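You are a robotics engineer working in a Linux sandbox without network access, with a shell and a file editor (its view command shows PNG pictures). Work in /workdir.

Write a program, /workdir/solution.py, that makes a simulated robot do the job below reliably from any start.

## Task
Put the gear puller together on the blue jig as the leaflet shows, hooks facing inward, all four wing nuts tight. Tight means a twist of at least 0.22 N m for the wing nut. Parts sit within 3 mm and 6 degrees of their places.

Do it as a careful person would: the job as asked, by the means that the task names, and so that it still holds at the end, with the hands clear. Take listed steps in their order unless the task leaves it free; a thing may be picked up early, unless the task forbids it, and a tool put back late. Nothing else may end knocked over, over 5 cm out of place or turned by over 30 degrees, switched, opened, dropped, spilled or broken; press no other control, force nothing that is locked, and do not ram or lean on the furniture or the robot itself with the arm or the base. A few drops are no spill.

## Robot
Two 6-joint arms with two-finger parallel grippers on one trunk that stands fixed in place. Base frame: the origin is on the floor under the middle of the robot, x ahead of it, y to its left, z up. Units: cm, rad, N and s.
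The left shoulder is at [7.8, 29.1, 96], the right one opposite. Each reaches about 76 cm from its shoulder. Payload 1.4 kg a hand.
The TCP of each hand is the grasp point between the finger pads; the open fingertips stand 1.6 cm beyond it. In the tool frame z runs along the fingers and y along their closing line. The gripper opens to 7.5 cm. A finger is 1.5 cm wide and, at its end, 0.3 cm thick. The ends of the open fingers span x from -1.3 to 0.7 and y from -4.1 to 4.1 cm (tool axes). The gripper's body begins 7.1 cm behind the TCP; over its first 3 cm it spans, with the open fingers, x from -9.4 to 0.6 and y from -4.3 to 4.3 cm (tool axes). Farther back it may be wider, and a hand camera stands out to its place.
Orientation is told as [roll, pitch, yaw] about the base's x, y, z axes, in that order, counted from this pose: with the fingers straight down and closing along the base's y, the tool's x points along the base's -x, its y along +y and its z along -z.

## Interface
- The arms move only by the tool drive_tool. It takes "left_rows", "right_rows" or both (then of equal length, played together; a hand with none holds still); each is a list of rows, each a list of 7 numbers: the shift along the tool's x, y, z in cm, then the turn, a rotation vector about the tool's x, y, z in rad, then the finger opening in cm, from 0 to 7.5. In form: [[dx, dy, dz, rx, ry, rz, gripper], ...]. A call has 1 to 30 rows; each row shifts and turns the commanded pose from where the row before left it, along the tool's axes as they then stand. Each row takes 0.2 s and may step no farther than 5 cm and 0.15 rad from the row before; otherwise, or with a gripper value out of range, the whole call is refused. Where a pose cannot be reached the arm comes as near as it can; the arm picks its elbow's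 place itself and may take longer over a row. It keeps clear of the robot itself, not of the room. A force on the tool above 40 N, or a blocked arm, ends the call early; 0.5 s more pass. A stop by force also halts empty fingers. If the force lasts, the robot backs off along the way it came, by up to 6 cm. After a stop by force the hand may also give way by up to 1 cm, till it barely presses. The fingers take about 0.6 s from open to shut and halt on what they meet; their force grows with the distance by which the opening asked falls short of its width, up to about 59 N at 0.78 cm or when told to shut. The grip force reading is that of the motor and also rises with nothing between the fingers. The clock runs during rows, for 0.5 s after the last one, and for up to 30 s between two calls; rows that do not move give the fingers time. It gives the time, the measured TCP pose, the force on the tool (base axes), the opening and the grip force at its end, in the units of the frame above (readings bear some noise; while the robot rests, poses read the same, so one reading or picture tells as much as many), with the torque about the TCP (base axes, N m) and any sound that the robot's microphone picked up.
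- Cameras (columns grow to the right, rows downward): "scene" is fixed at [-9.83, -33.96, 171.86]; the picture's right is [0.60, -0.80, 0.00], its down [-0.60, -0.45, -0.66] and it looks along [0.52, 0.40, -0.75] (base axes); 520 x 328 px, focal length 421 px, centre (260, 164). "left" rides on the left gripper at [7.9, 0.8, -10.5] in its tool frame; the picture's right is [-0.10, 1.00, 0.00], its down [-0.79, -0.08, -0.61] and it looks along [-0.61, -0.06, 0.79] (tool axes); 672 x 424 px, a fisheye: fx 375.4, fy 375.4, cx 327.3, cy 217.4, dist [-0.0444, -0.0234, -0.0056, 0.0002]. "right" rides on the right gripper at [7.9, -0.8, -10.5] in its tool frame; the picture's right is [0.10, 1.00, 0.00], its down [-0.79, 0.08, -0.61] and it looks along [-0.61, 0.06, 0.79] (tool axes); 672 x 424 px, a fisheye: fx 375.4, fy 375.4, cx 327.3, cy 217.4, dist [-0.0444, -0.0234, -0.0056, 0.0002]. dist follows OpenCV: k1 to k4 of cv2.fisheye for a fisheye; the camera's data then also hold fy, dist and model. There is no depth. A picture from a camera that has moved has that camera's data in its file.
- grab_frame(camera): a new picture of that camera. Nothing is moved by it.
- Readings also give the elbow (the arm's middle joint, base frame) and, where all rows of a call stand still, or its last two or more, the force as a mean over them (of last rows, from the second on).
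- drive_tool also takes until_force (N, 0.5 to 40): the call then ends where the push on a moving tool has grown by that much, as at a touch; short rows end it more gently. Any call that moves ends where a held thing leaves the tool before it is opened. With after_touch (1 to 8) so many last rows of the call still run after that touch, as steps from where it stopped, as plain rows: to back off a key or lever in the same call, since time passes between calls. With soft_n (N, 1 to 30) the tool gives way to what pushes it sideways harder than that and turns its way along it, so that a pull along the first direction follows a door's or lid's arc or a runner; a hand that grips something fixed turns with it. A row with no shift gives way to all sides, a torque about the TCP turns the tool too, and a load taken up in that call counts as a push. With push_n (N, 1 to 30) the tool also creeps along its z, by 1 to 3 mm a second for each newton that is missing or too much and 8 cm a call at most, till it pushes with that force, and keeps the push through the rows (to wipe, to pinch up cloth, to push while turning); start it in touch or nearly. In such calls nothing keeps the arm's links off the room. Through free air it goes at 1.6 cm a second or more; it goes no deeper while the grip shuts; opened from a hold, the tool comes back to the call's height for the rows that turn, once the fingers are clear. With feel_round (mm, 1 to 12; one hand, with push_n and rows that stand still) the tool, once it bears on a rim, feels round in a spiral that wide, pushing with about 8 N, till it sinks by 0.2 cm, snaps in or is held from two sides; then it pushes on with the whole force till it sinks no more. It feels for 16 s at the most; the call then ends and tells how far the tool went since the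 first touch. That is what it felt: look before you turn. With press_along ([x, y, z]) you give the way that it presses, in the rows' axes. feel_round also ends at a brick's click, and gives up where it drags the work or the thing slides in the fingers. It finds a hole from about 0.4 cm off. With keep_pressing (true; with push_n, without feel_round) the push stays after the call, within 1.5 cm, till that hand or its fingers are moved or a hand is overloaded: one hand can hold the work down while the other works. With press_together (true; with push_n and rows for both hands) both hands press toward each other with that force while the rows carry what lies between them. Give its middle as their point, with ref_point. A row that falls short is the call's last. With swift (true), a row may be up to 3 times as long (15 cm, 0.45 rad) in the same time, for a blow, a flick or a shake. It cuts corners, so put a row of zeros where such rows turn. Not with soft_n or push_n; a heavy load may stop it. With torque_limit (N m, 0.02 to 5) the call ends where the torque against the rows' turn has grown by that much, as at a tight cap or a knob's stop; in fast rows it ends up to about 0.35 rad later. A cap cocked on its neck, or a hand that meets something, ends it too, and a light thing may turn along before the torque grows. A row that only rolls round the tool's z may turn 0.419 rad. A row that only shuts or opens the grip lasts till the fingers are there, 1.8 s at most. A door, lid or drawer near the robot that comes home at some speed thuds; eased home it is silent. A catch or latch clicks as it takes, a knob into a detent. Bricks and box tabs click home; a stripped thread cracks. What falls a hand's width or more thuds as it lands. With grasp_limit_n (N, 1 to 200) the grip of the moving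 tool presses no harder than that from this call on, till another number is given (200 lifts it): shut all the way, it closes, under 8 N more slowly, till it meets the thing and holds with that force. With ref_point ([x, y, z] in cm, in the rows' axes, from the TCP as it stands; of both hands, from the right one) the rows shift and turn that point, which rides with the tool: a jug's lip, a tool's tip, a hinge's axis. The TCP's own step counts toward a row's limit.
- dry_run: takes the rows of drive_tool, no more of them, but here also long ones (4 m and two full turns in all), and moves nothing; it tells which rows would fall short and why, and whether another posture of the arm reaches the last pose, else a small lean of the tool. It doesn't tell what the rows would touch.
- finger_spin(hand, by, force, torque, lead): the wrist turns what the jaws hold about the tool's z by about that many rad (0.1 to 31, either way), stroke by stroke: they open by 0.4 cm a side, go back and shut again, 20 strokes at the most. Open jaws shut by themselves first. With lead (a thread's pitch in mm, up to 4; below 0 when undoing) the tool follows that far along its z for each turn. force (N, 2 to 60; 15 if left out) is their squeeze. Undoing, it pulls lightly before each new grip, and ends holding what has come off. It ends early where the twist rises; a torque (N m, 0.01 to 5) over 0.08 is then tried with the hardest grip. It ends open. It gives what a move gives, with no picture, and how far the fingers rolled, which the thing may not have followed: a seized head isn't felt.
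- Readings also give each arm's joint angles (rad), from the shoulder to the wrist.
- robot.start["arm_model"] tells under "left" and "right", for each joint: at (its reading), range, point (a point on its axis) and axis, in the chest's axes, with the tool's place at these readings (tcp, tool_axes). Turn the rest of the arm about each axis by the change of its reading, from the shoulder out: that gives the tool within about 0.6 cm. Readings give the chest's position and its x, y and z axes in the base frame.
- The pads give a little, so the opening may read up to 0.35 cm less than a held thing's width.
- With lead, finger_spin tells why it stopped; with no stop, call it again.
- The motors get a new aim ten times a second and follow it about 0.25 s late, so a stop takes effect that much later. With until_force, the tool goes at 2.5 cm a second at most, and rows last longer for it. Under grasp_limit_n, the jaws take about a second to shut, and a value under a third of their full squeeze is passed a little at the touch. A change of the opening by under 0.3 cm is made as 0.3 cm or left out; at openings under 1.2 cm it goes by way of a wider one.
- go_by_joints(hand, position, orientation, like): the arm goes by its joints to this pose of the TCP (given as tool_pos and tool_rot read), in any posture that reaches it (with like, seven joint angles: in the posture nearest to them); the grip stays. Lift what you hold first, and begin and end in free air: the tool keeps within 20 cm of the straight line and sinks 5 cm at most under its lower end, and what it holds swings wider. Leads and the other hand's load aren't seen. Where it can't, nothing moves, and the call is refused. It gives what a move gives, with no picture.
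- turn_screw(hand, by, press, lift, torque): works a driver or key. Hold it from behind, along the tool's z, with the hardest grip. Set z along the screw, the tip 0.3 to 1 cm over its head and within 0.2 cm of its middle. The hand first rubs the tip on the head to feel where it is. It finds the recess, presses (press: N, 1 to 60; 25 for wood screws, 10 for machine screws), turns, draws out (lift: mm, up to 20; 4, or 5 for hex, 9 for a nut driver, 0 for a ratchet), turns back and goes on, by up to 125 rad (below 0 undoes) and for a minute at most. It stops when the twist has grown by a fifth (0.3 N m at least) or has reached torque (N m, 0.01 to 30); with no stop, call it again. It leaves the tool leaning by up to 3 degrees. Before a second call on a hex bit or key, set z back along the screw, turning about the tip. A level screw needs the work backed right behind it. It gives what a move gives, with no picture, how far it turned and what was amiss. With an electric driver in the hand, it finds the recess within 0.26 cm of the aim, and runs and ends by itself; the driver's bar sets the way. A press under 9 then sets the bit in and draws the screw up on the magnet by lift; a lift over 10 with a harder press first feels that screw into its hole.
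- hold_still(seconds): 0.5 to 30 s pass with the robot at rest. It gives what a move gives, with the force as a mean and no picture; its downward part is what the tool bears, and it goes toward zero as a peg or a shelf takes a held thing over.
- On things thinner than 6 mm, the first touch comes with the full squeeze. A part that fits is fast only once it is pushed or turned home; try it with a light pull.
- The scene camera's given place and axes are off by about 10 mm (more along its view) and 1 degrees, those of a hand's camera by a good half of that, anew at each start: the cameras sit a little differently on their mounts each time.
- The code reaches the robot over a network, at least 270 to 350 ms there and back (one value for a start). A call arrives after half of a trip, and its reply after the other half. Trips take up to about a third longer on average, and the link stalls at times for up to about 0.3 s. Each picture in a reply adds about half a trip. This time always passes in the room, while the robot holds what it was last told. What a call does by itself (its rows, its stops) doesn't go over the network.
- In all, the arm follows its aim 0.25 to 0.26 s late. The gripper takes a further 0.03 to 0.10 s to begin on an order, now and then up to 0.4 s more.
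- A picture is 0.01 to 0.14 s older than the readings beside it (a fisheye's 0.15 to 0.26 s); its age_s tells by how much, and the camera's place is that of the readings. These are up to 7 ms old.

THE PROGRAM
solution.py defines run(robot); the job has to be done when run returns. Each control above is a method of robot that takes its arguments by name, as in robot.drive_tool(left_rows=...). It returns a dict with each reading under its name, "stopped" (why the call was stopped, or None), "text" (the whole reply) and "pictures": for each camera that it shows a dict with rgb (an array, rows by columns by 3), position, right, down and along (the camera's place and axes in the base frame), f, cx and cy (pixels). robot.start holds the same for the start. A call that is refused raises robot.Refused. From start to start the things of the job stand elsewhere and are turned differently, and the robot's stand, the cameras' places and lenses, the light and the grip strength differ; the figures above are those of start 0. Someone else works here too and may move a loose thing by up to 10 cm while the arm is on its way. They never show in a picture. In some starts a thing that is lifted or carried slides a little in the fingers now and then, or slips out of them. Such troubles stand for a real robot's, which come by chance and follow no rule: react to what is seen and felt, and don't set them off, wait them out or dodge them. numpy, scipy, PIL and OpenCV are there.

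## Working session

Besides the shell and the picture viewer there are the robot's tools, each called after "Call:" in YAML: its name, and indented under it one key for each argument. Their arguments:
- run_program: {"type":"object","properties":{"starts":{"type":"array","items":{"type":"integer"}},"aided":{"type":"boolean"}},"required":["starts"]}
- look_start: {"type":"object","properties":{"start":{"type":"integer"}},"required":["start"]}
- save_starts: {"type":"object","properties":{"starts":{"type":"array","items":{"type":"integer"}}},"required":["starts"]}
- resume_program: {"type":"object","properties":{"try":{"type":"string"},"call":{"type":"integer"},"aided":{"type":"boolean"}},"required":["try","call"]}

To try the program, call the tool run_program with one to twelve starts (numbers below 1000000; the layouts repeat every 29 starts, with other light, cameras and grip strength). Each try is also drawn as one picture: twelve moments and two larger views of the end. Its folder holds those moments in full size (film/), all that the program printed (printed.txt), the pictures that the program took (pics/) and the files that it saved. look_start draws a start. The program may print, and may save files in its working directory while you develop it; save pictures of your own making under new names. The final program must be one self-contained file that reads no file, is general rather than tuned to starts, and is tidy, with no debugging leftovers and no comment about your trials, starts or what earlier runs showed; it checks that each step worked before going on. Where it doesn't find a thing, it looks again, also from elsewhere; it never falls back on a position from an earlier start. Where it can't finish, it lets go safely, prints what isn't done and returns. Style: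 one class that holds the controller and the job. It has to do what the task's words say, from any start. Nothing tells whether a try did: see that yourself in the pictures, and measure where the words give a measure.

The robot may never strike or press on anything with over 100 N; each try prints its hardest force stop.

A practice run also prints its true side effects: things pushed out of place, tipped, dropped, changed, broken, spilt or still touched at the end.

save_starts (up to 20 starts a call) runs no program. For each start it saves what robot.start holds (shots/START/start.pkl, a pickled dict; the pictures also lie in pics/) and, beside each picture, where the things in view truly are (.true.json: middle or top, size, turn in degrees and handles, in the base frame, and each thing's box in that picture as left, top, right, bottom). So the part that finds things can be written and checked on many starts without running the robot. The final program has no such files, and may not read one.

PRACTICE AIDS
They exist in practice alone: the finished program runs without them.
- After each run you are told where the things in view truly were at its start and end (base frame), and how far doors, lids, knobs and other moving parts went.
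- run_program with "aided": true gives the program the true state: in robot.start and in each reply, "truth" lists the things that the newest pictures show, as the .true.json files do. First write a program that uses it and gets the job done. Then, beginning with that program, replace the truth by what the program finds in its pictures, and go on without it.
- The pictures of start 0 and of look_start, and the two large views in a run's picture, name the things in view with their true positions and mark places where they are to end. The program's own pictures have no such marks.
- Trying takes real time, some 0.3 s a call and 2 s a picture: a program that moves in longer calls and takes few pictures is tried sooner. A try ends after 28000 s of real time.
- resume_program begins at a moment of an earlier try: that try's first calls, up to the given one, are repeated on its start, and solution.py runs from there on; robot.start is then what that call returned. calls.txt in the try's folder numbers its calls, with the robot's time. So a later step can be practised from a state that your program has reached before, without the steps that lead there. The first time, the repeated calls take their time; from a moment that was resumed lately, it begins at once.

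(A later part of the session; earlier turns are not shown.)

```bash
cd /workdir; ls; wc -l src/*; cat dev/build.sh; cat dev/full.py; cat dev/hooks.py
```

```text
__pycache__
dev
pics
runs
shots
solution.py
src
src_ctx3
src_ctx5
src_ctx6
src_ctx7a
start0
tmp
   417 src/a_geom.py
   209 src/b_shapes.py
   123 src/c_arm.py
   246 src/d_ctl.py
   119 src/e_cal.py
   192 src/e_see.py
    76 src/e_sur.py
   164 src/f_plan.py
    82 src/g_job.py
   231 src/h_place.py
   134 src/i_nut.py
    87 src/j_main.py
     4 src/z_run.py
  2084 total
#!/bin/bash
# usage: build.sh [experiment.py]
cd /workdir
if [ -n "$1" ]; then cat src/[a-y]_*.py dev/hooks.py dev/aid.py $1 > solution.py; else cat src/*.py > solution.py; fi
python3 -m py_compile solution.py && wc -l solution.py
class Full(Dev):
    def fill(s,seat):
        k=s.seats.index(seat); dump(s,f's{k}'); s.save(); say('######## seat',k,seat.kind,'t',s.now['time_s'],'cpu',round(time.process_time()))
        super().fill(seat)
    def get_ready(s):
        super().get_ready()
        for p in s.parts: say('part',p.kind,p.pose[:3,3].round(1),'up',fmt(float(p.pose[2,2])),'merit',fmt(p.merit))
def run(robot):
    j=Full(robot)
    try: j.work(); say('END',j.now['time_s'],'cpu',time.process_time())
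    except Exception: say(traceback.format_exc()); print('crashed')
    finally: j.save()


import pickle, time
cv2.setNumThreads(1)
np.set_printoptions(precision=2, suppress=True, linewidth=200)
T_START=time.time(); LIMIT=60
class Spy:
    def __init__(s, robot):
        s.r=robot; s.start=robot.start; s.Refused=robot.Refused; s.log=[]; s.n=0; s.job=None; s.last=robot.start
    def __getattr__(s, name):
        f=getattr(s.r,name)
        def call(**k):
            if time.time()-T_START>LIMIT*60: raise TimeoutError('dev limit')
            r=f(**k); s.n+=1; s.last=r
            if r.get('stopped') or any('out of reach' in key for key in r): say('!!',s.n,name,r.get('stopped'),[r[t] for t in r if 'out of reach' in t])
            snd=[l for l in r['text'].split('\n') if 'sound' in l or 'hear' in l or 'micro' in l]
            if snd: say('!! sound',s.n,snd)
            return r
        return call
import builtins,sys,traceback
def say(*a):
    with open('log.txt','a') as f: builtins.print(*a,file=f)
def fmt(x):
    if isinstance(x,np.ndarray) and x.shape==(6,): return '[%5.1f %5.1f %5.1f |%5.1f %5.1f %5.1f]'%(*x[:3]*10,*np.degrees(x[3:]))
    if isinstance(x,np.ndarray) and x.shape==(3,): return '[%5.1f %5.1f %5.1f]'%(*x*10,)
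    if isinstance(x,float): return '%.2f'%x
    return str(x)
class Dev(Assembler):
    def note(s,*a):
        say(s.robot.n,*map(fmt,a))
        if s.log and s.log[-1]['kind']=='pic' and 'tag' not in s.log[-1]: s.log[-1]['tag']=a[0]
    def __init__(s, robot):
        spy=Spy(robot); super().__init__(spy); s.log=[]; s.t0=time.time()
    def look(s, arm, *a, **k):
        v=super().look(arm,*a,**k); r=s.robot.last; pic=dict(r['pictures'][arm.name])
        pic['rgb']=cv2.imencode('.jpg',pic['rgb'],[cv2.IMWRITE_JPEG_QUALITY,97,cv2.IMWRITE_JPEG_SAMPLING_FACTOR,cv2.IMWRITE_JPEG_SAMPLING_FACTOR_444])[1]
        v.n=s.robot.n
        s.log.append(dict(kind='pic',n=s.robot.n,h=arm.name,pic=pic,truth=r.get('truth'),t=s.now['time_s'],q=v.joints,aim=arm.aim.copy(),op=v.opening,pose=v.pose.copy(),error=arm.error.copy(),
            white=arm.white,jig=s.jig.pose,parts=[(p.kind,p.pose,p.grip if p is arm.held else None,p.seat is not None) for p in s.parts]))
        return v
    def drive(s, arm, aims, *a, **k):
        q0=s.joints(arm); ok=super().drive(arm,aims,*a,**k)
        s.log.append(dict(kind='move',n=s.robot.n,h=arm.name,q0=q0,aim=arm.aim.copy(),q=s.joints(arm),t=s.now['time_s'],F=s.now[arm.name+'_ft_force'],M=s.now[arm.name+'_moment'],op=s.opening(arm),ff=s.now[arm.name+'_finger_force']))
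        return ok
    def save(s):
        st={k:v for k,v in s.robot.start.items()}
        pickle.dump(dict(start=st,log=s.log),open('log.pkl','wb'))
```

```bash
cd /workdir; cat src/a_geom.py src/b_shapes.py src/c_arm.py
```

```text
"""Assembles the gear puller on its jig.  Lengths are in cm, angles in rad."""
from contextlib import suppress
from functools import cache, reduce
from itertools import compress, product, takewhile
from types import SimpleNamespace

import cv2
import numpy as np
from scipy import ndimage
from scipy.spatial import cKDTree
from scipy.spatial.transform import Rotation

X, Y, Z = np.eye(3)


class Item(SimpleNamespace):
    """A plain record."""
    __eq__, __ne__, __hash__ = object.__eq__, object.__ne__, object.__hash__


# ---------------------------------------------------------------- frames

def turn(vector):
    """Rotation matrix of a rotation vector."""
    return cv2.Rodrigues(np.asarray(vector, float))[0]


def rotvec(matrix):
    return Rotation.from_matrix(matrix).as_rotvec()


def frame(place=(0, 0, 0), axes=np.eye(3)):
    pose = np.eye(4)
    pose[:3, :3], pose[:3, 3] = axes, place
    return pose


def level(x, y, z, yaw=0.0):
    return frame((x, y, z), turn(Z * yaw))


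def inverse(pose):
    return frame(-pose[:3, :3].T @ pose[:3, 3], pose[:3, :3].T)


def carry(pose, points):
    """Points given in a frame, in the axes that the frame is given in; for many frames, the points of each."""
    if pose.ndim > 2:
        return points @ np.swapaxes(pose[..., :3, :3], -1, -2) + pose[..., None, :3, 3]
    return np.asarray(points, float) @ pose[:3, :3].T + pose[:3, 3]


def nudge(step):
    return frame(step[:3], turn(step[3:]))


def gap(start, end):
    """Shift and turn that lead from one pose to another, in the first one's axes."""
    relative = inverse(start) @ end
    return np.r_[relative[:3, 3], rotvec(relative[:3, :3])]


def heading(pose):
    return np.arctan2(pose[1, 0], pose[0, 0])


def wrap(angle, period=2 * np.pi):
    return (angle + period / 2) % period - period / 2


def unit(vectors):
    return vectors / (np.linalg.norm(vectors, axis=-1, keepdims=True) + 1e-12)


# ---------------------------------------------------------------- solids

def ring(radius, x=0.0, y=0.0, corners=28, start=0.0):
    angles = start + np.arange(corners) * 2 * np.pi / corners
    return np.c_[x + radius * np.cos(angles), y + radius * np.sin(angles)]


def hexagon(across_flats, x=0.0, y=0.0):
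    """A hexagon with two of its flats facing along x."""
    return ring(across_flats / np.sqrt(3), x, y, 6, np.pi / 6)


def rounded(length, width, radius=0.0, x=0.0, y=0.0):
    """A rectangle with round corners."""
    points = []
    for k, (sx, sy) in enumerate([(1, 1), (-1, 1), (-1, -1), (1, -1)]):
        for a in (k + np.linspace(0, 1, 7 if radius else 1)) * np.pi / 2:
            point = (x + sx * (length / 2 - radius) + radius * np.cos(a),
                     y + sy * (width / 2 - radius) + radius * np.sin(a))
            if not points or np.hypot(*np.subtract(point, points[-1])) > 1e-6:
                points.append(point)
    return np.array(points[:-1] if np.allclose(points[0], points[-1]) else points)


def prism(outline, low, high, holes=(), pose=np.eye(4), step=0.2, foot=True, top=True, taper=1.0):
    """An extruded outline: points along its edges, each with the two faces that meet there."""
    edges = []
    corners = carry(pose, np.vstack([np.c_[outline, np.full(len(outline), low)], np.c_[outline * taper, np.full(len(outline), high)]]))
    for loop, outward, scale in [(outline, 1, taper)] + [(hole, -1, 1.0) for hole in holes]:
        under = np.c_[loop, np.full(len(loop), low)]
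        over = np.c_[np.multiply(loop, scale), np.full(len(loop), high)]
        along, rising = np.roll(under, -1, 0) - under, over - under
        walls = unit(np.cross(along, rising)) * np.sign(np.cross(under, along)[:, 2].sum()) * outward
        for corner, side, up, wall, before in zip(under, along, rising, walls, np.roll(walls, 1, 0)):
            edges.append((corner + up, side * scale, wall, Z, top))
            edges.append((corner, side, wall, -Z, foot))
            edges.append((corner, up, wall, before, wall @ before < 0.75))
    rows = []
    for start, side, one, other, sharp in edges:
        length = np.linalg.norm(side)
        count = max(1, round(length / step))
        for t in (np.arange(count) + 0.5) / count:
            rows.append(np.r_[carry(pose, start + t * side), pose[:3, :3] @ side / length,
                              pose[:3, :3] @ one, pose[:3, :3] @ other, sharp, length / count])
    outline = np.multiply(outline, min(taper, 1))
    corner, far = outline.min(0), outline.max(0)
    inside = np.zeros(np.ceil((far - corner)[::-1] * 25).astype(int) + 1, np.uint8)
    cv2.fillPoly(inside, [np.round((np.asarray(loop) - corner) * 25).astype(np.int32) for loop in [outline, *holes]], 1)
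    inside = cv2.erode(inside, np.ones((3, 3), np.uint8), borderValue=0)
    cells = (np.argwhere(inside[::7, ::7])[:, ::-1] * 7 / 25 + corner)[:400 if inside.size < 60000 else 0]
    faces = carry(pose, np.c_[np.tile(cells, (2, 1)), np.repeat([low, high], len(cells))])
    return Item(edges=np.array(rows), faces=faces, corners=corners, into=inverse(pose), inside=inside.astype(bool),
                low=np.r_[corner, low + 0.03], high=np.r_[far, high - 0.03])


def placed(part, pose):
    """A prism that is moved to a pose."""
    ways = (part.edges[:, 3:12].reshape(-1, 3) @ pose[:3, :3].T).reshape(-1, 9)
    return Item(**dict(vars(part), edges=np.c_[carry(pose, part.edges[:, :3]), ways, part.edges[:, 12:]], faces=carry(pose, part.faces),
                       corners=carry(pose, part.corners), into=part.into @ inverse(pose)))


def thin(points, spacing):
    return points[np.unique(np.floor(points / spacing + 0.37), axis=0, return_index=True)[1]]


def solid(*prisms):
    edges = np.vstack([part.edges for part in prisms])
    balls = [(*part.corners.mean(0), np.linalg.norm(part.corners - part.corners.mean(0), axis=1).max()) for part in prisms]
    return Item(prisms=prisms, balls=np.array(balls), points=edges[:, :3], along=edges[:, 3:6], one=edges[:, 6:9], other=edges[:, 9:12],
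                sharp=edges[:, 12] > 0, length=edges[:, 13], radius=np.linalg.norm(edges[:, :3], axis=1).max(),
                cloud=thin(np.vstack([edges[:, :3], *[part.faces for part in prisms]]), 0.15))


def hidden(points, eye, things):
    """Which points lie behind or inside one of the things, given as (solid, pose)."""
    covered = np.zeros(len(points), bool)
    if not len(points):
        return covered
    middle = points.mean(0)
    sight, size = unit(eye - middle), np.linalg.norm(points - middle, axis=1).max()
    for shape, pose in things:
        apart = np.linalg.norm(np.cross(carry(pose, shape.balls[:, :3]) - middle, sight), axis=1)
        back = inverse(pose)
        for part in compress(shape.prisms, apart < shape.balls[:, 3] + size):
            into = part.into @ back
            start = carry(into, points)
            way = carry(into, eye) - start
            way[np.abs(way) < 1e-9] = 1e-9
            a, b = (part.low - start) / way, (part.high - start) / way
            enter, leave = np.maximum(np.minimum(a, b).max(1), 0), np.minimum(np.maximum(a, b).min(1), 1)
            k = np.flatnonzero((enter < leave) & ~covered)
            if len(k):
                t = enter[k, None] + (leave - enter)[k, None] * np.linspace(0.02, 0.98, 8)
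                cell = np.round((start[k, None, :2] + t[..., None] * way[k, None, :2] - part.low[:2]) * 25).astype(int)
                covered[k] = part.inside[cell[..., 1], cell[..., 0]].any(1)
    return covered


# ---------------------------------------------------------------- pictures

def project(lens, points):
    """Pixels of points given in the camera's axes."""
    x, y, z = np.moveaxis(points, -1, 0)
    r = np.hypot(x, y) + 1e-9
    angle = np.minimum(np.arctan2(r, z), 1.35)
    scale = lens.f * angle * np.polyval([*lens.dist[::-1], 1], angle ** 2) / r
    return np.stack([lens.cx + scale * x, lens.cy + scale * y], -1)


def rays(lens, pixels):
    """Unit directions, in the camera's axes, of pixels."""
    flat = (np.asarray(pixels, float) - (lens.cx, lens.cy)) / lens.f
    r = np.linalg.norm(flat, axis=-1, keepdims=True) + 1e-9
    angles = np.linspace(0, 1.35, 400)
    angle = np.interp(r, angles * np.polyval(np.r_[lens.dist[::-1], 1], angles ** 2), angles)
    return np.concatenate([flat / r * np.sin(angle), np.cos(angle)], -1)


def pixels_of(view, points):
    return project(view.lens, carry(inverse(view.pose), points))


def ground(view, pixels, height):
    """Where the rays of pixels meet a level plane."""
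    way = rays(view.lens, pixels) @ view.pose[:3, :3].T
    return view.pose[:3, 3] + way * ((height - view.pose[2, 3]) / np.minimum(way[..., 2:], -1e-3))


def sample(image, pixels, mode=cv2.INTER_LINEAR):
    """Values of an image at any array of pixels; zero outside it."""
    flat = pixels.reshape(-1, 2).astype(np.float32)
    padded = np.zeros((-(-max(len(flat), 1) // 1024) * 1024, 2), np.float32)
    padded[:len(flat)] = flat
    values = cv2.remap(image, padded.reshape(-1, 1024, 2), None, mode)
    return values.reshape(-1, *image.shape[2:])[:len(flat)].reshape(pixels.shape[:-1] + image.shape[2:])


def colours(view):
    return cv2.GaussianBlur(view.rgb.astype(np.float32), (0, 0), 0.7) * view.white


def make_view(picture, pose):
    """A picture with its lens, its pose and the layers that edges are sought in."""
    lens = Item(f=picture['f'], cx=picture['cx'], cy=picture['cy'], dist=np.array(picture['dist']))
    view = Item(lens=lens, pose=pose, rgb=picture['rgb'], white=np.float32(1))
    red, green, blue = np.moveaxis(colours(view), -1, 0)
    grey = (red + green + blue) / 3
    layers = np.dstack([grey, cv2.GaussianBlur(red - blue, (0, 0), 0.6), cv2.GaussianBlur(green - (red + blue) / 2, (0, 0), 0.6)])
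    view.layers, view.usable = np.int16(32 * layers), np.zeros(grey.shape, np.uint8)
    view.usable[4:-4, 4:-4] = 1
    rows, columns = np.indices(grey.shape)
    view.usable[np.hypot(columns - lens.cx, rows - lens.cy) > 0.93 * lens.f] = 0
    return view


def outline(view, shape, pose, others=()):
    """Which of a shape's edge points show in a view."""
    eye = view.pose[:3, 3]
    sight = carry(inverse(pose), eye) - shape.points
    one, other = np.sum(sight * shape.one, 1) > 0, np.sum(sight * shape.other, 1) > 0
    k = np.flatnonzero((one != other) | (one & shape.sharp))
    k = k[sample(view.usable, pixels_of(view, carry(pose, shape.points[k])), cv2.INTER_NEAREST) > 0]
    return k[~hidden(carry(pose, shape.points[k]), eye, [(shape, pose), *others])]


def paint(mask, view, corners, value, border=0):
    """Paints the picture of a convex body, widened by a border of pixels."""
    corners = np.vstack([corners, (corners[:, None] + corners[::len(corners) // 9 + 1]).reshape(-1, 3) / 2])
    hull = cv2.convexHull(np.round(pixels_of(view, corners)).astype(np.int32))
    cv2.fillPoly(mask, [hull], value)
    cv2.polylines(mask, [hull], True, value, 2 * border + 1)


def across(view, points, along):
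    """Pixels of edge points, the normals there, and how many pixels a cm of edge covers."""
    at = pixels_of(view, points)
    tangent = (pixels_of(view, points + 0.01 * along) - at) * 100
    scale = np.linalg.norm(tangent, axis=-1)
    return at, np.stack([tangent[..., 1], -tangent[..., 0]], -1) / (scale[..., None] + 1e-9), scale


def contrast(view, at, normals, offsets):
    """Edge strength, from 0 to 1, at offsets along the normals."""
    places = at[..., None, :] + normals[..., None, :] * offsets[:, None]
    ahead, behind = (sample(view.layers, places + side * normals[..., None, :]) / np.float32(32) for side in (0.8, -0.8))
    change = np.linalg.norm(ahead - behind, axis=-1)
    return change / (change + 5 + 0.05 * (ahead[..., 0] + behind[..., 0])), change


def edge_offsets(view, points, along, reach):
    """Seeks the picture's edge across each edge point: pixels, normals, pixels per cm, offsets and strengths."""
    at, normals, scale = across(view, points, along)
    offsets = np.arange(-reach - 0.5, reach + 0.6, 0.5)
    strength, change = contrast(view, at, normals, offsets)
    peaks = (change[:, 1:-1] >= change[:, :-2]) & (change[:, 1:-1] > change[:, 2:])
    merit = peaks * strength[:, 1:-1] * np.exp(-0.5 * (offsets[1:-1] / reach) ** 2)
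    k, best = np.arange(len(at)), merit.argmax(1) + 1
    before, top, after = change[k, best - 1], change[k, best], change[k, best + 1]
    found = offsets[best] + 0.25 * np.clip((before - after) / np.minimum(before - 2 * top + after, -1e-6), -1, 1)
    return at, normals, scale, found, (merit.max(1) > 0) * strength[k, best]


def settle(views, shape, pose, pivot, spread, others=(), reaches=(6, 4, 3, 2.5, 2.5)):
    """Moves a shape about a pivot frame till its edges lie on those of the pictures.

    spread tells how far the start may be off along and about the pivot's axes.  Gives the pose,
    how uncertain it is, and the share of the edges that the pictures confirm.
    """
    spread, offset, moved = np.maximum(spread, 1e-6), inverse(pivot) @ pose, pivot
    steps = [np.eye(4)] + [nudge(step) for step in np.eye(6) * 1e-3]
    for number, reach in enumerate(reaches):
        if number % 2 == 0:
            visible = [(view, k) for view in views if len(k := outline(view, shape, moved @ offset, others)) >= 8]
        if not visible:
            return Item(pose=pose, match=0.0)
        columns = []
        for view, k in visible:
            points = np.array([carry(moved @ step @ offset, shape.points[k]) for step in steps])
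            at, normals, scale, found, strength = edge_offsets(view, points[0], shape.along[k] @ (moved @ offset)[:3, :3].T, reach)
            slope = np.sum((pixels_of(view, points[1:]) - at) * normals, 2).T * 1e3 * spread
            columns.append((slope, found, strength, shape.length[k] * scale))
        slope, found, strength, span = map(np.concatenate, zip(*columns))
        prior, step = gap(pivot, moved) / spread, np.zeros(6)
        for width in (reach, 0.5 * reach, 0.3 * reach):
            weight = strength ** 2 * np.minimum(span, 6) / 4 / (1 + ((found - slope @ step) / width) ** 2) ** 2 / len(visible) ** 0.5
            normal = (slope.T * weight) @ slope + np.eye(6)
            step = np.linalg.solve(normal, (slope.T * weight) @ found - prior)
        moved = moved @ nudge(step * spread)
    confirmed = np.clip(strength * 2.5 - 0.4, 0, 1) * np.exp(-0.5 * (found - slope @ step) ** 2)
    return Item(pose=moved @ offset, match=float(confirmed @ span / span.sum()), doubt=np.linalg.inv(normal) * np.outer(spread, spread))


def slide(view, shape, pose, reach, others=(), count=1):
    """The shifts of a shape across the line of sight, up to reach pixels, that suit the picture best."""
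    k = outline(view, shape, pose, others)
    if len(k) < 8:
        return []
    k = k[np.unique(np.linspace(0, len(k) - 1, 220).astype(int))]
    points = carry(pose, shape.points[k])
    at, normals, scale = across(view, points, shape.along[k] @ pose[:3, :3].T)
    span = np.minimum(shape.length[k] * scale, 6)
< truncated lines 317-500 >
...idth, leans=(0,)):
    """Places to grip: a frame whose y is the closing line, the width there and how ill it suits."""
    return [Item(pose=level(*centre, np.radians(yaw)) @ frame(axes=turn(X * np.radians(lean))), width=width, cost=cost + abs(lean) / 8)
            for *centre, cost in centres for yaw in yaws for lean in leans]


# Of each kind of part: its shape, the ways that it rests, how far it may lean at rest, from what lean it falls upright,
# the turns that leave it alike, its mass in kg, its centre of mass, and where it is gripped and how far the fingers reach below that.
KINDS = {
    'bolt': Item(shape=bolt_shape(), count=4, rests=[STANDING, turn(Y * 1.69)], sway=0.1, topple=0.37, alike=spins(6),
                 mass=0.033, middle=(0, 0, 1.6), depths=(0.95, 0.48),
                 pinches=pinches([(0, 0, 2.5, 0), (0, 0, 3.2, 0.5)], range(0, 360, 15), 1.0) + pinches([(0, 0, 2, -8)], (90, 270), 4.1, (83, -83))),
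    'link': Item(shape=solid(prism(rounded(9.4, 2.4, 1.2), 0, 0.5, [ring(0.53, 3.5), ring(0.53, -3.5)])),
                 count=4, rests=[STANDING], sway=0.08, topple=0, alike=spins(2), mass=0.08, middle=(0, 0, 0.25), depths=(0.45, 0.21),
                 pinches=pinches([(0, 0, 0.25, 0), (0.7, 0, 0.25, 0.6), (-0.7, 0, 0.25, 0.6)], (0, 180), 2.4)),
    'washer': Item(shape=solid(prism(ring(1.1), 0, 0.22, [ring(0.56)], step=0.15)),
                   count=4, rests=[STANDING], sway=0.1, topple=0, alike=spins(24), mass=0.005, middle=(0, 0, 0.1), depths=(0.5, 0.28, 0.08),
                   pinches=pinches([(0, 0, 0.11, 0)], range(0, 360, 15), 2.2)),
    'nut': Item(shape=nut_shape(), count=4, rests=[STANDING, turn(X * 2.13)], sway=0.2, topple=0.77, alike=spins(2),
                mass=0.03, middle=(0, 0, 0.75), depths=(0.5, 0.3),
                pinches=pinches([(0, 0, 0.65, 0)], (0, 180), 1.88) + pinches([(0, 0, 0.65, 0.5)], (20, 160, 200, 340), 1.88)
                + pinches([(0, 0, 0.65, 1.5)], (40, 140, 220, 320), 1.88) + pinches([(0, 0, 1.6, 2.5)], (90, 270), 4.28)
                + pinches([(1.7, 0, 1.7, 8), (-1.7, 0, 1.7, 8)], (0, 180), 0.35)),
    'jaw': Item(shape=jaw_shape(), count=2, rests=[STANDING, FLIP[:3, :3]], sway=0.1, topple=0, alike=spins(1),
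                mass=0.28, middle=(0, -4.8, 0), depths=(0.46, 0.28),
                pinches=pinches([(0.17, y, 0, 0.4 * abs(y + 4.6)) for y in (-4.6, -3.7, -5.6, -6.6, -7.6)], (90, 270), 1.75)
                + pinches([(0, 0.05, 0, 9)], (90, 270), 2.59) + pinches([(0.16, 2, 0, 12)], (84, 264), 1.95)
                + pinches([(-1.85, -12.85, 0, 15)], (-6.6, 173.4), 0.85)),
    'yoke': Item(shape=yoke_shape(), count=1, rests=[STANDING], sway=0.3, topple=0, alike=[np.eye(4), FLIP],
                 mass=0.5, middle=(0, -1.2, 0), depths=(0.95, 0.55, 0.3),
                 pinches=pinches([(0, -3.5, 0, 0), (0, -4.5, 0, 1.5), (0, 3.3, 0, 3)], (90, 270), 1.31, range(-40, 41, 8))),
}


def seats():
    """The leaflet's steps in order, far side first: what goes where on the jig, and how far above that it first touches."""
    bars = [(np.add(one, other) / 2, np.arctan2(*np.subtract(one, other)[::-1])) for one, other in (POCKETS[:2], POCKETS[2:])]
    steps = [('bolt', level(x, y, 0.56), 0.61) for x, y in POCKETS]
    steps += [('link', level(*middle, 1.19, yaw), 3.35) for middle, yaw in bars]
    steps += [('yoke', level(0, POCKETS[1][1], 2.3), 2.8)]
    steps += [('jaw', level(*POCKETS[0], 2.31), 2.8), ('jaw', level(*POCKETS[3], 2.31) @ FLIP, 2.8)]
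    steps += [('link', level(*middle, 2.9, yaw), 1.65) for middle, yaw in bars]
    steps += [('washer', level(x, y, 3.4), 1.15) for x, y in POCKETS]
    steps += [('nut', level(x, y, 3.62), 0.92) for x, y in POCKETS]
    return [Item(kind=kind, pose=pose, drop=drop, part=None, tight=False) for kind, pose, drop in steps]


# ---------------------------------------------------------------- the hand

TIP, FRONT = 1.55, 0.58
FINGER = np.array([(-6.4, -10.5, 2.55), (-4.5, -9.7, 2.15), (-3.0, -5.0, 1.65), (-1.0, -2.45, 0.98), (TIP, -0.48, 0.33)])  # z, back, thickness
LENS = np.array([7.9, 0, -10.5])
DOWN = np.diag([-1.0, 1.0, -1.0])


def hand_gap(points, width, opening):
    """How far points, in the tool's axes, lie from the hand while its fingers move between two openings."""
    x, y, z = points[..., 0], np.abs(points[..., 1]), points[..., 2]
    back, thick = np.interp(z, FINGER[:, 0], FINGER[:, 1]), np.interp(z, FINGER[:, 0], FINGER[:, 2])
    slant = np.where((z < -3) & (z > -4.5), 0.3, 0.7)
    fingers = reduce(np.maximum, [x - FRONT, (back - x) * slant, width / 2 - y, (y - opening / 2 - thick) * 0.95, z - TIP, -7 - z])
    body = reduce(np.maximum, [x - 1.0, -10.6 - x, y - np.maximum(5.2, opening / 2 + 2.6), z + 6.3, -11 - z])
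    return np.minimum(np.minimum(fingers, body), np.linalg.norm(points - LENS, axis=-1) - 2.3)


def finger_corners(opening, side):
    """The four corners of each cross-section of a finger."""
    return np.array([[(x, side * (opening / 2 + y), z) for x in (FRONT, back) for y in (0, thick)] for z, back, thick in FINGER])


# Points on the hand and wrist: place, the radius to keep clear round it, and how it moves with the opening.
HAND = np.array([(*corner, 0.3 * (corner[2] < 0), side / 2) for side in (1, -1) for corner in finger_corners(0, side).reshape(-1, 3)]
                + [(*corner, 0.3, 0) for corner in product((1.0, -4.8, -10.6), (-5.2, 0, 5.2), (-6.3, -10.5))]
                + [(*LENS, 2.6, 0), (4, 0, -12, 1.8, 0)] + [(-4.4, 0, z, 4.8, 0) for z in (-13, -17, -21)])


def hand_points(tools, opening):
    return carry(tools, HAND[:, :3] + np.multiply.outer(opening, HAND[:, 4])[..., None] * Y)


@cache
def grips_of(kind):
    """All ways to hold a kind of part: the tool's poses in the part's axes, the widths and the costs."""
    kind, found = KINDS[kind], []
    cloud, zs = thin(kind.shape.cloud, 0.25), np.linspace(-2, TIP, 143)
    pad = np.vstack([np.c_[np.interp(zs, FINGER[:, 0], FINGER[:, 1]), 0 * zs, zs], np.c_[0 * zs + FRONT, 0 * zs, zs],
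                     np.linspace((FINGER[-1, 1], 0, TIP), (FRONT, 0, TIP), 40)])
    for rest, pinch, tilt, (rank, depth) in product(kind.rests, kind.pinches, np.radians(range(-45, 56, 5)), enumerate(kind.depths)):
        line, axes = pinch.pose[:3, 1], turn(-Y * tilt) @ DOWN
        if abs(rest[2] @ line) > (0.15 if kind.topple else 0.7):
            continue
        along = unit(np.cross(line, rest[2]))
        points = pad @ axes.T
        level_there = points[:, 2].min() + depth
        chord = points[points[:, 2] < level_there, 0]
        tool = frame(pinch.pose[:3, 3], np.c_[along, line, np.cross(along, line)]) @ frame((-(chord.min() + chord.max()) / 2, 0, -level_there), axes)
        if hand_gap(carry(inverse(tool), cloud), pinch.width + 0.35, pinch.width + 0.35).min() > -0.02:
            found.append((tool, pinch.width, pinch.cost + 0.8 * rank))
    tools, widths, costs = map(np.array, zip(*found))
    return Item(tools=tools, widths=widths, costs=costs)


def over_ground(kind, axes):
    """Which grips keep the hand above the level ground that a part, turned so, rests on."""
    grips = grips_of(kind)
    tools = frame(-Z * (KINDS[kind].shape.cloud @ axes[2]).min(), axes) @ grips.tools
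    return ((hand_points(tools, grips.widths + 1)[..., 2] - HAND[:, 3]).min(1) > 0) & (tools[:, 2, 2] < -0.55)


FINGER_SHAPE = solid(
    prism(np.vstack([FINGER[:, [2, 0]] + (0.04, 0.03), (-0.04, TIP + 0.03), (-0.04, -6.4)]), -0.5, FRONT + 0.04,
          pose=frame(axes=np.array([Y, Z, X]).T)),
    prism(np.vstack([FINGER[:, [1, 0]], (FRONT, TIP), (FRONT, -6.4)]), -0.35, 0.06, pose=UPRIGHT))


def middle_of(part):
    return carry(part.pose, KINDS[part.kind].middle)


def fingers_in(view):
    return [(FINGER_SHAPE, view.tool @ frame(Y * side * view.opening / 2, np.diag([1, side, 1]))) for side in (1, -1)]


def likeness(kind, pose, other):
    """By how far two poses of a part differ, but for turns that leave it alike."""
    points = KINDS[kind].shape.cloud[::25]
    return min(np.linalg.norm(carry(pose @ alike, points) - carry(other, points), axis=1).max() for alike in KINDS[kind].alike)


# ---------------------------------------------------------------- the arms

JOINTS = [0, 1, 3, 4, 5, 6]
HOME = np.array([0, 0, 1, 1, 1, 0]) * np.pi / 2
PARKED = np.array([-0.8, 0.0, 1.7, 1.25, 1.57, 0])
STRAIGHT = 0.24                                         # the elbow's reading with the arm stretched
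FRICTION = np.array([8, 30, 20, 21, 22, 17]) * 1e-3     # by how much a link trails its aim
PLAY = np.array([2.7, 1.6, 0.6, 1.4, 2.7, 1.2]) * 1e-3  # by how much a link trails its motor
SCATTER = np.array([2.5, 5, 7, 4, 3.5, 3]) * 1e-3       # how uncertain a joint's small step is
PLINTH = np.array([(0, 0, 82.9), (17.4, 44, 3.6)])      # the middle and the half sizes of the room kept round the robot's plate
HULL = np.vstack([finger_corners(4, 1).reshape(-1, 3), finger_corners(4, -1).reshape(-1, 3),
                  list(product((0, -4.4, -8.6), (-5.6, 5.6), (-4.8, -8))), list(product((7.6, 9), (-1.2, 1.2), (-11.2, -12.6)))])
STIFFNESS = np.array([80, 80, 80, 10, 10, 10.0])        # N m per rad
DOUBT = np.r_[[0.04] * 6, [0.5] * 3, [0.01] * 3, [0.2] * 3, [0.01] * 3]   # joint zeros, camera mount, arm's foot


def picture_pose(picture):
    u, _, v = np.linalg.svd(np.array([picture['right'], picture['down'], picture['along']]).T)
    return frame(picture['position'], u @ v)


def tool_frame(place, angles):
    return frame(place, Rotation.from_euler('xyz', angles).as_matrix() @ DOWN)


def adjoint(pose):
    """Carries a small shift and turn from a frame's own axes into those that it is given in."""
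    axes = pose[:3, :3]
    return np.block([[axes, np.cross(pose[:3, 3], axes.T).T], [np.zeros((3, 3)), axes]])


def make_arm(name, start):
    """An arm's links as they stand with the upper arm up and the fingers down."""
    model = start['arm_model'][name]
    chest = np.round(start['chest position'], 1)
    pose, points, axes = np.eye(4), [], []
    for joint, home in zip(JOINTS, HOME):
        point, axis = np.array(model['point'][joint]) + chest, unit(np.array(model['axis'][joint]))
        points.append(carry(pose, point))
        axes.append(pose[:3, :3] @ axis)
        pose = pose @ frame(point) @ frame(axes=turn(axis * (home - model['at'][joint]))) @ frame(-point)
    points, tcp = np.array(points), carry(pose, np.array(model['tcp']) + chest)
    wrist = np.array([points[3, 0], points[0, 1], points[4, 2]])
    steps = np.diff([points[0], points[1], points[2], points[3], wrist, tcp], axis=0) * (1, 0, 1)
    tool = tool_frame(start[name + '_tool_pos'], start[name + '_tool_rot'])
    return Item(name=name, foot=points[0], steps=steps, signs=np.round(np.sum(axes * np.array([Z, Y, Y, Y, X, Z]), 1)),
                limits=np.array(model['range'])[JOINTS], mount=inverse(tool) @ picture_pose(start['pictures'][name]),
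                error=np.zeros(18), aim=None, grip=7.5, sag=np.array([0, -4, -5, 0, 0, 0]) * 1e-3, friction=FRICTION.copy(), held=None,
                white=None)


def forward(arm, joints, true=True):
    """The tool's pose at joint readings, truly or as the robot reckons it; with the joints' places and axes."""
    pose = frame(arm.foot) @ nudge(arm.error[12:] * true)
    angles = (joints + arm.error[:6] * true - HOME) * arm.signs
    points, axes = [], []
    for axis, angle, sign, step in zip((Z, Y, Y, Y, X, Z), angles, arm.signs, [*arm.steps[:4], np.zeros(3), arm.steps[4]]):
        points.append(pose[:3, 3])
        axes.append(pose[:3, :3] @ axis * sign)
        spin = turn(axis * angle)
        pose = pose @ frame(spin @ step, spin)
    return pose @ frame(axes=DOWN), np.array(points), np.array(axes)


def tool_at(arm, joints):
    return forward(arm, joints)[0]


def jacobian(arm, joints, point=None):
    """How a point on the tool moves and the tool turns with each joint, in the base's axes."""
    pose, points, axes = forward(arm, joints)
    return np.vstack([np.cross(axes, (pose[:3, 3] if point is None else point) - points).T, axes.T])


def reckoned(arm, joints):
    """The tool's poses, as the robot reckons them, at many joint readings."""
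    angles = (joints - HOME) * arm.signs
    pitches = np.cumsum(angles[:, :4] * (0, 1, 1, 1), 1)
    reach = np.exp(1j * pitches) @ (arm.steps[:4, 2] + 1j * arm.steps[:4, 0])
    axes = (Rotation.from_euler('ZYX', np.c_[angles[:, 0], pitches[:, 3], angles[:, 4]]) * Rotation.from_rotvec(angles[:, 5:] * Z)).as_matrix()
    poses = np.tile(np.eye(4), (len(joints), 1, 1))
    poses[:, :3, :3] = axes @ DOWN
    poses[:, :3, 3] = arm.foot + np.c_[reach.imag * np.cos(angles[:, 0]), reach.imag * np.sin(angles[:, 0]), reach.real] + axes @ arm.steps[4]
    return poses


def body_gap(arm, joints):
    """How far the hand stays outside the room that the robot keeps round its own plate and the arm's foot."""
    points = carry(reckoned(arm, joints), HULL)
    plate = np.max(np.abs(points - PLINTH[0]) - PLINTH[1], -1)
    foot = np.maximum(np.linalg.norm((points - arm.foot)[..., :2], axis=-1) - 7, points[..., 2] - 101)
    return np.minimum(plate, foot).min(-1)


def postures(arm, poses, margin):
    """The joint readings that put the tool truly at each of many poses; not a number where one is out of reach."""
    local = inverse(frame(arm.foot) @ nudge(arm.error[12:])) @ poses
    axes = local[..., :3, :3] * np.diag(DOWN)
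    wrist = local[..., :3, 3] - axes @ arm.steps[4]
    yaw = np.arctan2(wrist[..., 1], wrist[..., 0])
    flat = (axes[..., 0, :] + 1j * axes[..., 1, :]) * np.exp(-1j * yaw)[..., None]
    pitch = np.arctan2(flat[..., 2].real, axes[..., 2, 2])
    lean, roll = -np.arcsin(np.clip(flat[..., 2].imag, -1, 1)), np.arctan2(flat[..., 0].imag, flat[..., 1].imag)
    base, upper, lower, hand = arm.steps[:4, 2] + 1j * arm.steps[:4, 0]
    reach = wrist[..., 2] + 1j * np.hypot(wrist[..., 0], wrist[..., 1]) - hand * np.exp(1j * pitch) - base
    bend = np.arccos(np.clip((abs(reach) ** 2 - abs(upper) ** 2 - abs(lower) ** 2) / (2 * abs(upper * lower)), -1, 1))
    shoulder = np.angle(reach) - np.angle(abs(upper) + abs(lower) * np.exp(1j * bend)) - np.angle(upper)
    elbow = bend - np.angle(lower) + np.angle(upper)
    joints = np.stack([yaw, shoulder, elbow, pitch - shoulder - elbow, lean, roll], -1) * arm.signs + HOME - arm.error[:6]
    within = np.all((joints > arm.limits[:, 0] + margin) & (joints < arm.limits[:, 1] - margin), -1) & (bend > 0.14 + margin)
    return np.where(within[..., None], joints, np.nan)


def solve(arm, pose, margin=0.07):
    joints = postures(arm, pose, margin)
    return None if np.isnan(joints[0]) or pose[0, 3] < 38 and body_gap(arm, joints[None])[0] < 12 * margin - 0.7 else joints


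def hand_pose(place, yaw, tilt=0.0, lean=0.0):
    """A tool pose: tilt swings the fingers forward about their closing line, lean swings them to the left."""
    return frame(place, turn(Z * yaw) @ turn(X * lean) @ turn(-Y * tilt) @ DOWN)
```

```bash
cd /workdir; cat src/d_ctl.py
```

```text
class Failed(Exception):
    """A step of the job can't be done."""


class Assembler:
    """The controller and the job."""

    def __init__(self, robot):
        self.robot, self.now = robot, robot.start
        self.arms = [make_arm(name, robot.start) for name in ('left', 'right')]
        self.jig = Item(kind='jig', shape=jig_shape(), pose=None)
        self.seats = seats()
        self.fixtures, self.parts, self.sightings, self.active = [self.jig], [], [], None
        self.stand = [(level(0, 0, TABLE - 10), np.array([200, 200, 10])), (level(0, 0, 81.5), np.array([15.5, 42.5, 1.7]))]
        self.stand += [(level(*arm.foot[:2], 90), np.array([4.5, 4.5, 8])) for arm in self.arms]
        self.boxes, self.leaflet, self.top, self.heights = self.stand, None, None, None
        self.landmark, self.setbacks, self.chance = self.jig.shape, [], np.random.default_rng(0)

    # ------------------------------------------------------------ moving

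    def joints(self, arm):
        """The joint readings, made finer with the reading of the tool's place."""
        coarse = np.array(self.now[arm.name + '_joint angles'])[JOINTS]
        slope = jacobian(arm, coarse)[:3]
        off = self.now[arm.name + '_tool_pos'] - forward(arm, coarse, False)[0][:3, 3]
        return coarse + slope.T @ np.linalg.solve(slope @ slope.T + 1200 * np.eye(3), off)

    def stance(self, arm):
        """The joint readings less the play in the gears."""
        joints = self.joints(arm)
        return joints - PLAY * np.clip((arm.aim - joints) / (0.8 * FRICTION - 1.6 * PLAY), -1, 1)

    def tool(self, arm):
        return tool_at(arm, self.stance(arm))

    def opening(self, arm):
        return self.now[arm.name + '_opening']

    def anchor(self, arm, aim=None):
        """Makes the commanded pose known, by commanding an aim or else the present joints outright."""
        arm.aim = self.joints(arm) if aim is None else aim
        pose = forward(arm, arm.aim, False)[0]
        angles = Rotation.from_matrix(pose[:3, :3] @ DOWN).as_euler('xyz')
        with suppress(self.robot.Refused):
            self.now = self.robot.go_by_joints(hand=arm.name, position=pose[:3, 3].tolist(), orientation=angles.tolist(),
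                                               like=np.insert(arm.aim, 2, 0).tolist())

    def rows(self, arm, aims, grips, pace):
        """Rows that lead through joint aims, split where a step is too long, and the aim after each."""
        rows, passed = [], []
        aim, pose = arm.aim, forward(arm, arm.aim, False)[0]
        for goal, grip in zip(aims, grips):
            count = 1
            while True:
                stops = [aim + (goal - aim) * k / count for k in range(1, count + 1)]
                poses = [pose] + [forward(arm, stop, False)[0] for stop in stops]
                steps = np.array([gap(a, b) for a, b in zip(poses, poses[1:])])
                size = max(np.linalg.norm(steps[:, :3], axis=1).max() / pace, np.linalg.norm(steps[:, 3:], axis=1).max() / 0.147)
                if size <= 1:
                    break
                count = max(count + 1, int(count * size))
            rows += [[*step.tolist(), float(grip)] for step in steps]
            passed += stops
            aim, pose = goal, poses[-1]
        return rows, passed

    def drive(self, arm, aims, grips=None, pace=4.9, **options):
        """Plays joint aims, a row or more for each.  Returns False where a limit on the torque ended it."""
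        aims = np.clip(aims, arm.limits[:, 0] + 0.01, arm.limits[:, 1] - 0.01)
        rows, passed = self.rows(arm, aims, np.broadcast_to(arm.grip if grips is None else grips, len(aims)), pace)
        for first in range(0, len(rows), 30):
            self.now = self.robot.drive_tool(**{arm.name + '_rows': rows[first:first + 30]}, **options)
            arm.aim, arm.grip = passed[first:first + 30][-1], rows[first:first + 30][-1][6]
            stopped = self.now['stopped'] or any('out of reach' in key for key in self.now)
            if stopped:
                self.anchor(arm)
            if arm.held is not None and abs(self.opening(arm) - arm.held.width) > 0.35:
                raise Failed(f'a {arm.held.kind} slipped')
            if stopped and 'torque_limit' in options:
                return False
            if stopped:
                raise Failed('the arm was stopped')
        return True

    def slack(self, arm, joints):
        """The aim that leaves the joints where they are, in the middle of their friction."""
        if arm.held is None:
            return joints + arm.sag
        middle = carry(tool_at(arm, joints) @ arm.held.grip, KINDS[arm.held.kind].middle)
        return joints + arm.sag + jacobian(arm, joints, middle)[2] * 0.0981 * KINDS[arm.held.kind].mass / STIFFNESS

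    def friction(self, arm, joints):
        """By how much each joint trails its aim: the shoulder the more, the farther the arm reaches."""
        tool, points, _ = forward(arm, joints)
        return arm.friction + np.eye(6)[1] * 5e-4 * (np.hypot(*((points[3] + tool[:3, 3]) / 2 - points[1])[:2]) - 40)

    def go(self, arm, stops, learn=True, **options):
        """Pulls the joints through stances against their friction, and learns how far they trail."""
        stops, start = np.array(stops), self.stance(arm)
        ways = np.clip(np.diff(stops, axis=0, prepend=[start]) / 0.0015, -1, 1)
        aims = [self.slack(arm, stop) + self.friction(arm, stop) * way for stop, way in zip(stops, ways)]
        self.drive(arm, aims + aims[-1:], **options)
        stance = self.stance(arm)
        if learn and np.abs(stops[-1] - stance).max() < 0.025:
            moved = (np.abs(ways[-1]) > 0.99) & ((stance - start) * ways[-1] > 0.004)
            miss = np.clip(stops[-1] - stance, -0.012, 0.012) * moved
            arm.sag = np.clip(arm.sag + (0, 0.2, 0.2, 0.15, 0.1, 0.05) * miss, -0.016, 0.012)
            arm.friction = np.clip(arm.friction + 0.08 * miss * ways[-1], 0.6 * FRICTION, 1.5 * FRICTION)

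    def line(self, arm, *goals, pace=1.5, **options):
        """Moves the tool straight from pose to pose."""
        stops = []
        for start, goal in zip([self.tool(arm), *goals], goals):
            way = gap(start, goal)
            count = int(max(np.linalg.norm(way[:3]) / pace, np.linalg.norm(way[3:]) / 0.14)) + 1
            stops += [solve(arm, start @ nudge(way * (k + 1) / count), 0.02) for k in range(count)]
        if stops[-1] is None:
            raise Failed('a pose is out of reach')
        self.go(arm, [stop for stop in stops if stop is not None], **options)

    def lift(self, arm, height, **options):
        """Raises the tool straight up, as far as the arm can."""
        tool = self.tool(arm)
        goals = (frame(Z * rise) @ tool for rise in np.linspace(0, height, int(height / 1.4) + 2)[1:])
        if goals := list(takewhile(lambda goal: solve(arm, goal, 0.02) is not None, goals)):
            self.line(arm, *goals, **options)

    def reach(self, arm, goal, sideways, upward, turned=0.03, tries=3, point=Z):
        """Closes in on a tool pose with the fewest, finest joints.  Gives the miss of a point on the tool, in tolerances."""
        within = np.array([sideways, sideways, upward, turned, turned, turned])
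        for attempt in range(tries + 1):
            stance = self.stance(arm)
            tool = tool_at(arm, stance)
            miss = np.r_[carry(goal, point) - carry(tool, point), rotvec(goal[:3, :3] @ tool[:3, :3].T)] / within
            if np.abs(miss).max() < 1 or attempt == tries:
                return np.abs(miss).max()
            slope = jacobian(arm, stance, carry(tool, point)) / within[:, None]
            noise = np.sum((slope * SCATTER) ** 2, 0)
            options = []
            for used in np.array(list(product((0, 1), repeat=6)))[1:]:
                step = np.linalg.solve((slope * used).T @ (slope * used) + 30 * np.eye(6), (slope * used).T @ miss)
                options.append((np.sum((slope @ step - miss) ** 2) + noise @ used, step))
            self.go(arm, [stance + min(options, key=lambda option: option[0])[1]])

    def set_grip(self, arm, opening, force=200):
        self.drive(arm, [self.slack(arm, self.stance(arm))] * 3, [arm.grip, opening, opening], grasp_limit_n=force)

    # ------------------------------------------------------------ keeping clear

    def surroundings(self, without=()):
        """The points of all things that stand about."""
        held = [arm.held for arm in self.arms]
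        return np.vstack([np.zeros(3)] + [carry(thing.pose, thing.shape.cloud) for thing in self.fixtures + self.parts
                                          if thing.pose is not None and thing not in without and thing not in held])

    def box_gap(self, points, radii=0):
        """How far sets of points are from the big surfaces."""
        gaps = []
        for pose, half in self.boxes:
            over = np.abs(carry(inverse(pose), points)) - half
            gaps.append((np.linalg.norm(np.maximum(over, 0), axis=-1) + np.minimum(over.max(-1), 0) - radii).min(-1))
        return np.min(gaps, 0)

    def clearance(self, tool, cloud, width, opening):
        """How far the hand is from everything else."""
        points = hand_points(tool, opening)
        near = cloud[(cloud[:, 2] > np.min(points[:, 2] - HAND[:, 3]) - 3) & (np.abs(cloud[:, :2] - tool[:2, 3]).max(1) < 17)]
        return hand_gap(carry(inverse(tool), near), width, opening).min(initial=min(self.box_gap(points, HAND[:, 3]), 3))

    def headroom(self, arm, joints, cloud, tree, opening):
        """How far the hand and its load are from everything else."""
        tool = tool_at(arm, joints)
        room = min(self.clearance(tool, cloud, min(opening, arm.grip), max(opening, self.opening(arm))), body_gap(arm, joints[None])[0])
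        if arm.held is not None:
            load = carry(tool @ arm.held.grip, thin(arm.held.shape.cloud, 1.0))
            room = min(room, tree.query(load, distance_upper_bound=3)[0].min(), self.box_gap(load))
        return room

    def travel(self, arm, goal, opening=None):
        """Goes to joints by the simplest way that keeps clear of everything."""
        if goal is None:
            raise Failed('a pose is out of reach')
        if self.active is not arm:
            self.park(self.active)
            self.anchor(arm)
            self.active = arm
        opening = arm.grip if opening is None else opening
        start, cloud = self.stance(arm), self.surroundings()
        tree, up = cKDTree(cloud), np.array([0, -0.12, 0, 0, 0, 0])
        ends = [min(self.headroom(arm, joints, cloud, tree, opening) - 0.1, 2.5) for joints in (start, goal)]
        tucked = [np.array([joints[0], 0.25, 1.6, 1.15, 1.57, joints[5]]) for joints in (start, goal)]
        best = None
        for via in ([], [start + up], [goal + up], [start + up, goal + up], [start + up, tucked[0], goal + up],
                    [start + up, tucked[1], goal + up], [start + up, *tucked, goal + up], [*tucked]):
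            stops, path = [start, *via, goal], []
            for a, b in zip(stops, stops[1:]):
                count = int(np.abs(b - a) @ (50, 50, 30, 20, 20, 12) / 3) + 1
                path += [a + (b - a) * (k + 1) / count for k in range(count)]
            run = np.cumsum(np.linalg.norm(np.diff([tool_at(arm, q)[:3, 3] for q in [start, *path]], axis=0), axis=1))
            wanted = np.minimum(np.minimum(ends[0] + 0.25 * run, ends[1] + 0.25 * (run[-1] - run)), 2.5)
            lack = max(need - self.headroom(arm, q, cloud, tree, opening) for q, need in zip(path, wanted))
            if best is None or lack < best[0] - 0.2:
                best = lack, stops[1:]
            if lack <= 0:
                break
        stops = []
        for before, stop in zip([start, *best[1]], best[1]):
            stops += [before + (stop - before) * 0.03, stop - (stop - before) * 0.08, stop]
        self.go(arm, stops, grips=opening)

    def hover(self, arm, poses, opening=None):
        """Goes to the first of some tool poses that is in reach, ready for fine work."""
        self.travel(arm, next((joints for pose in poses if (joints := solve(arm, pose, 0.02)) is not None), None), opening)
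        self.anchor(arm, arm.aim)

    def park(self, arm):
        if arm is not None:
            self.travel(arm, PARKED)

    # ------------------------------------------------------------ seeing

    def camera(self, arm, joints):
        return tool_at(arm, joints) @ arm.mount @ nudge(arm.error[6:12])

    def look(self, arm):
        picture = self.robot.grab_frame(camera=arm.name)['pictures'][arm.name]
        return self.view_of(arm, picture, self.stance(arm), self.opening(arm))

    def view_of(self, arm, picture, joints, opening):
        """A hand camera's picture, with the hand and its load masked out."""
        view = make_view(picture, self.camera(arm, joints))
        view.arm, view.joints, view.opening, view.tool = arm, joints, opening, tool_at(arm, joints)
        view.whole = view.usable.copy()
        blocks = [np.array(list(product((0.6, -4), (-5.6, 5.6), (-6.5, -9))))]
        for side in (1, -1):
            corners = finger_corners(opening, side)
            blocks += [corners[k:k + 2].reshape(-1, 3) for k in range(len(corners) - 1)]
        for block in blocks:
            paint(view.usable, view, carry(view.tool, block), 0, 3)
        if arm.white is None:
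            black = np.median(colours(view)[cv2.erode(view.whole - view.usable, disc(14)) > 0], axis=0) + 2
            arm.white = black.mean() / black
        view.white = arm.white
        return view
```

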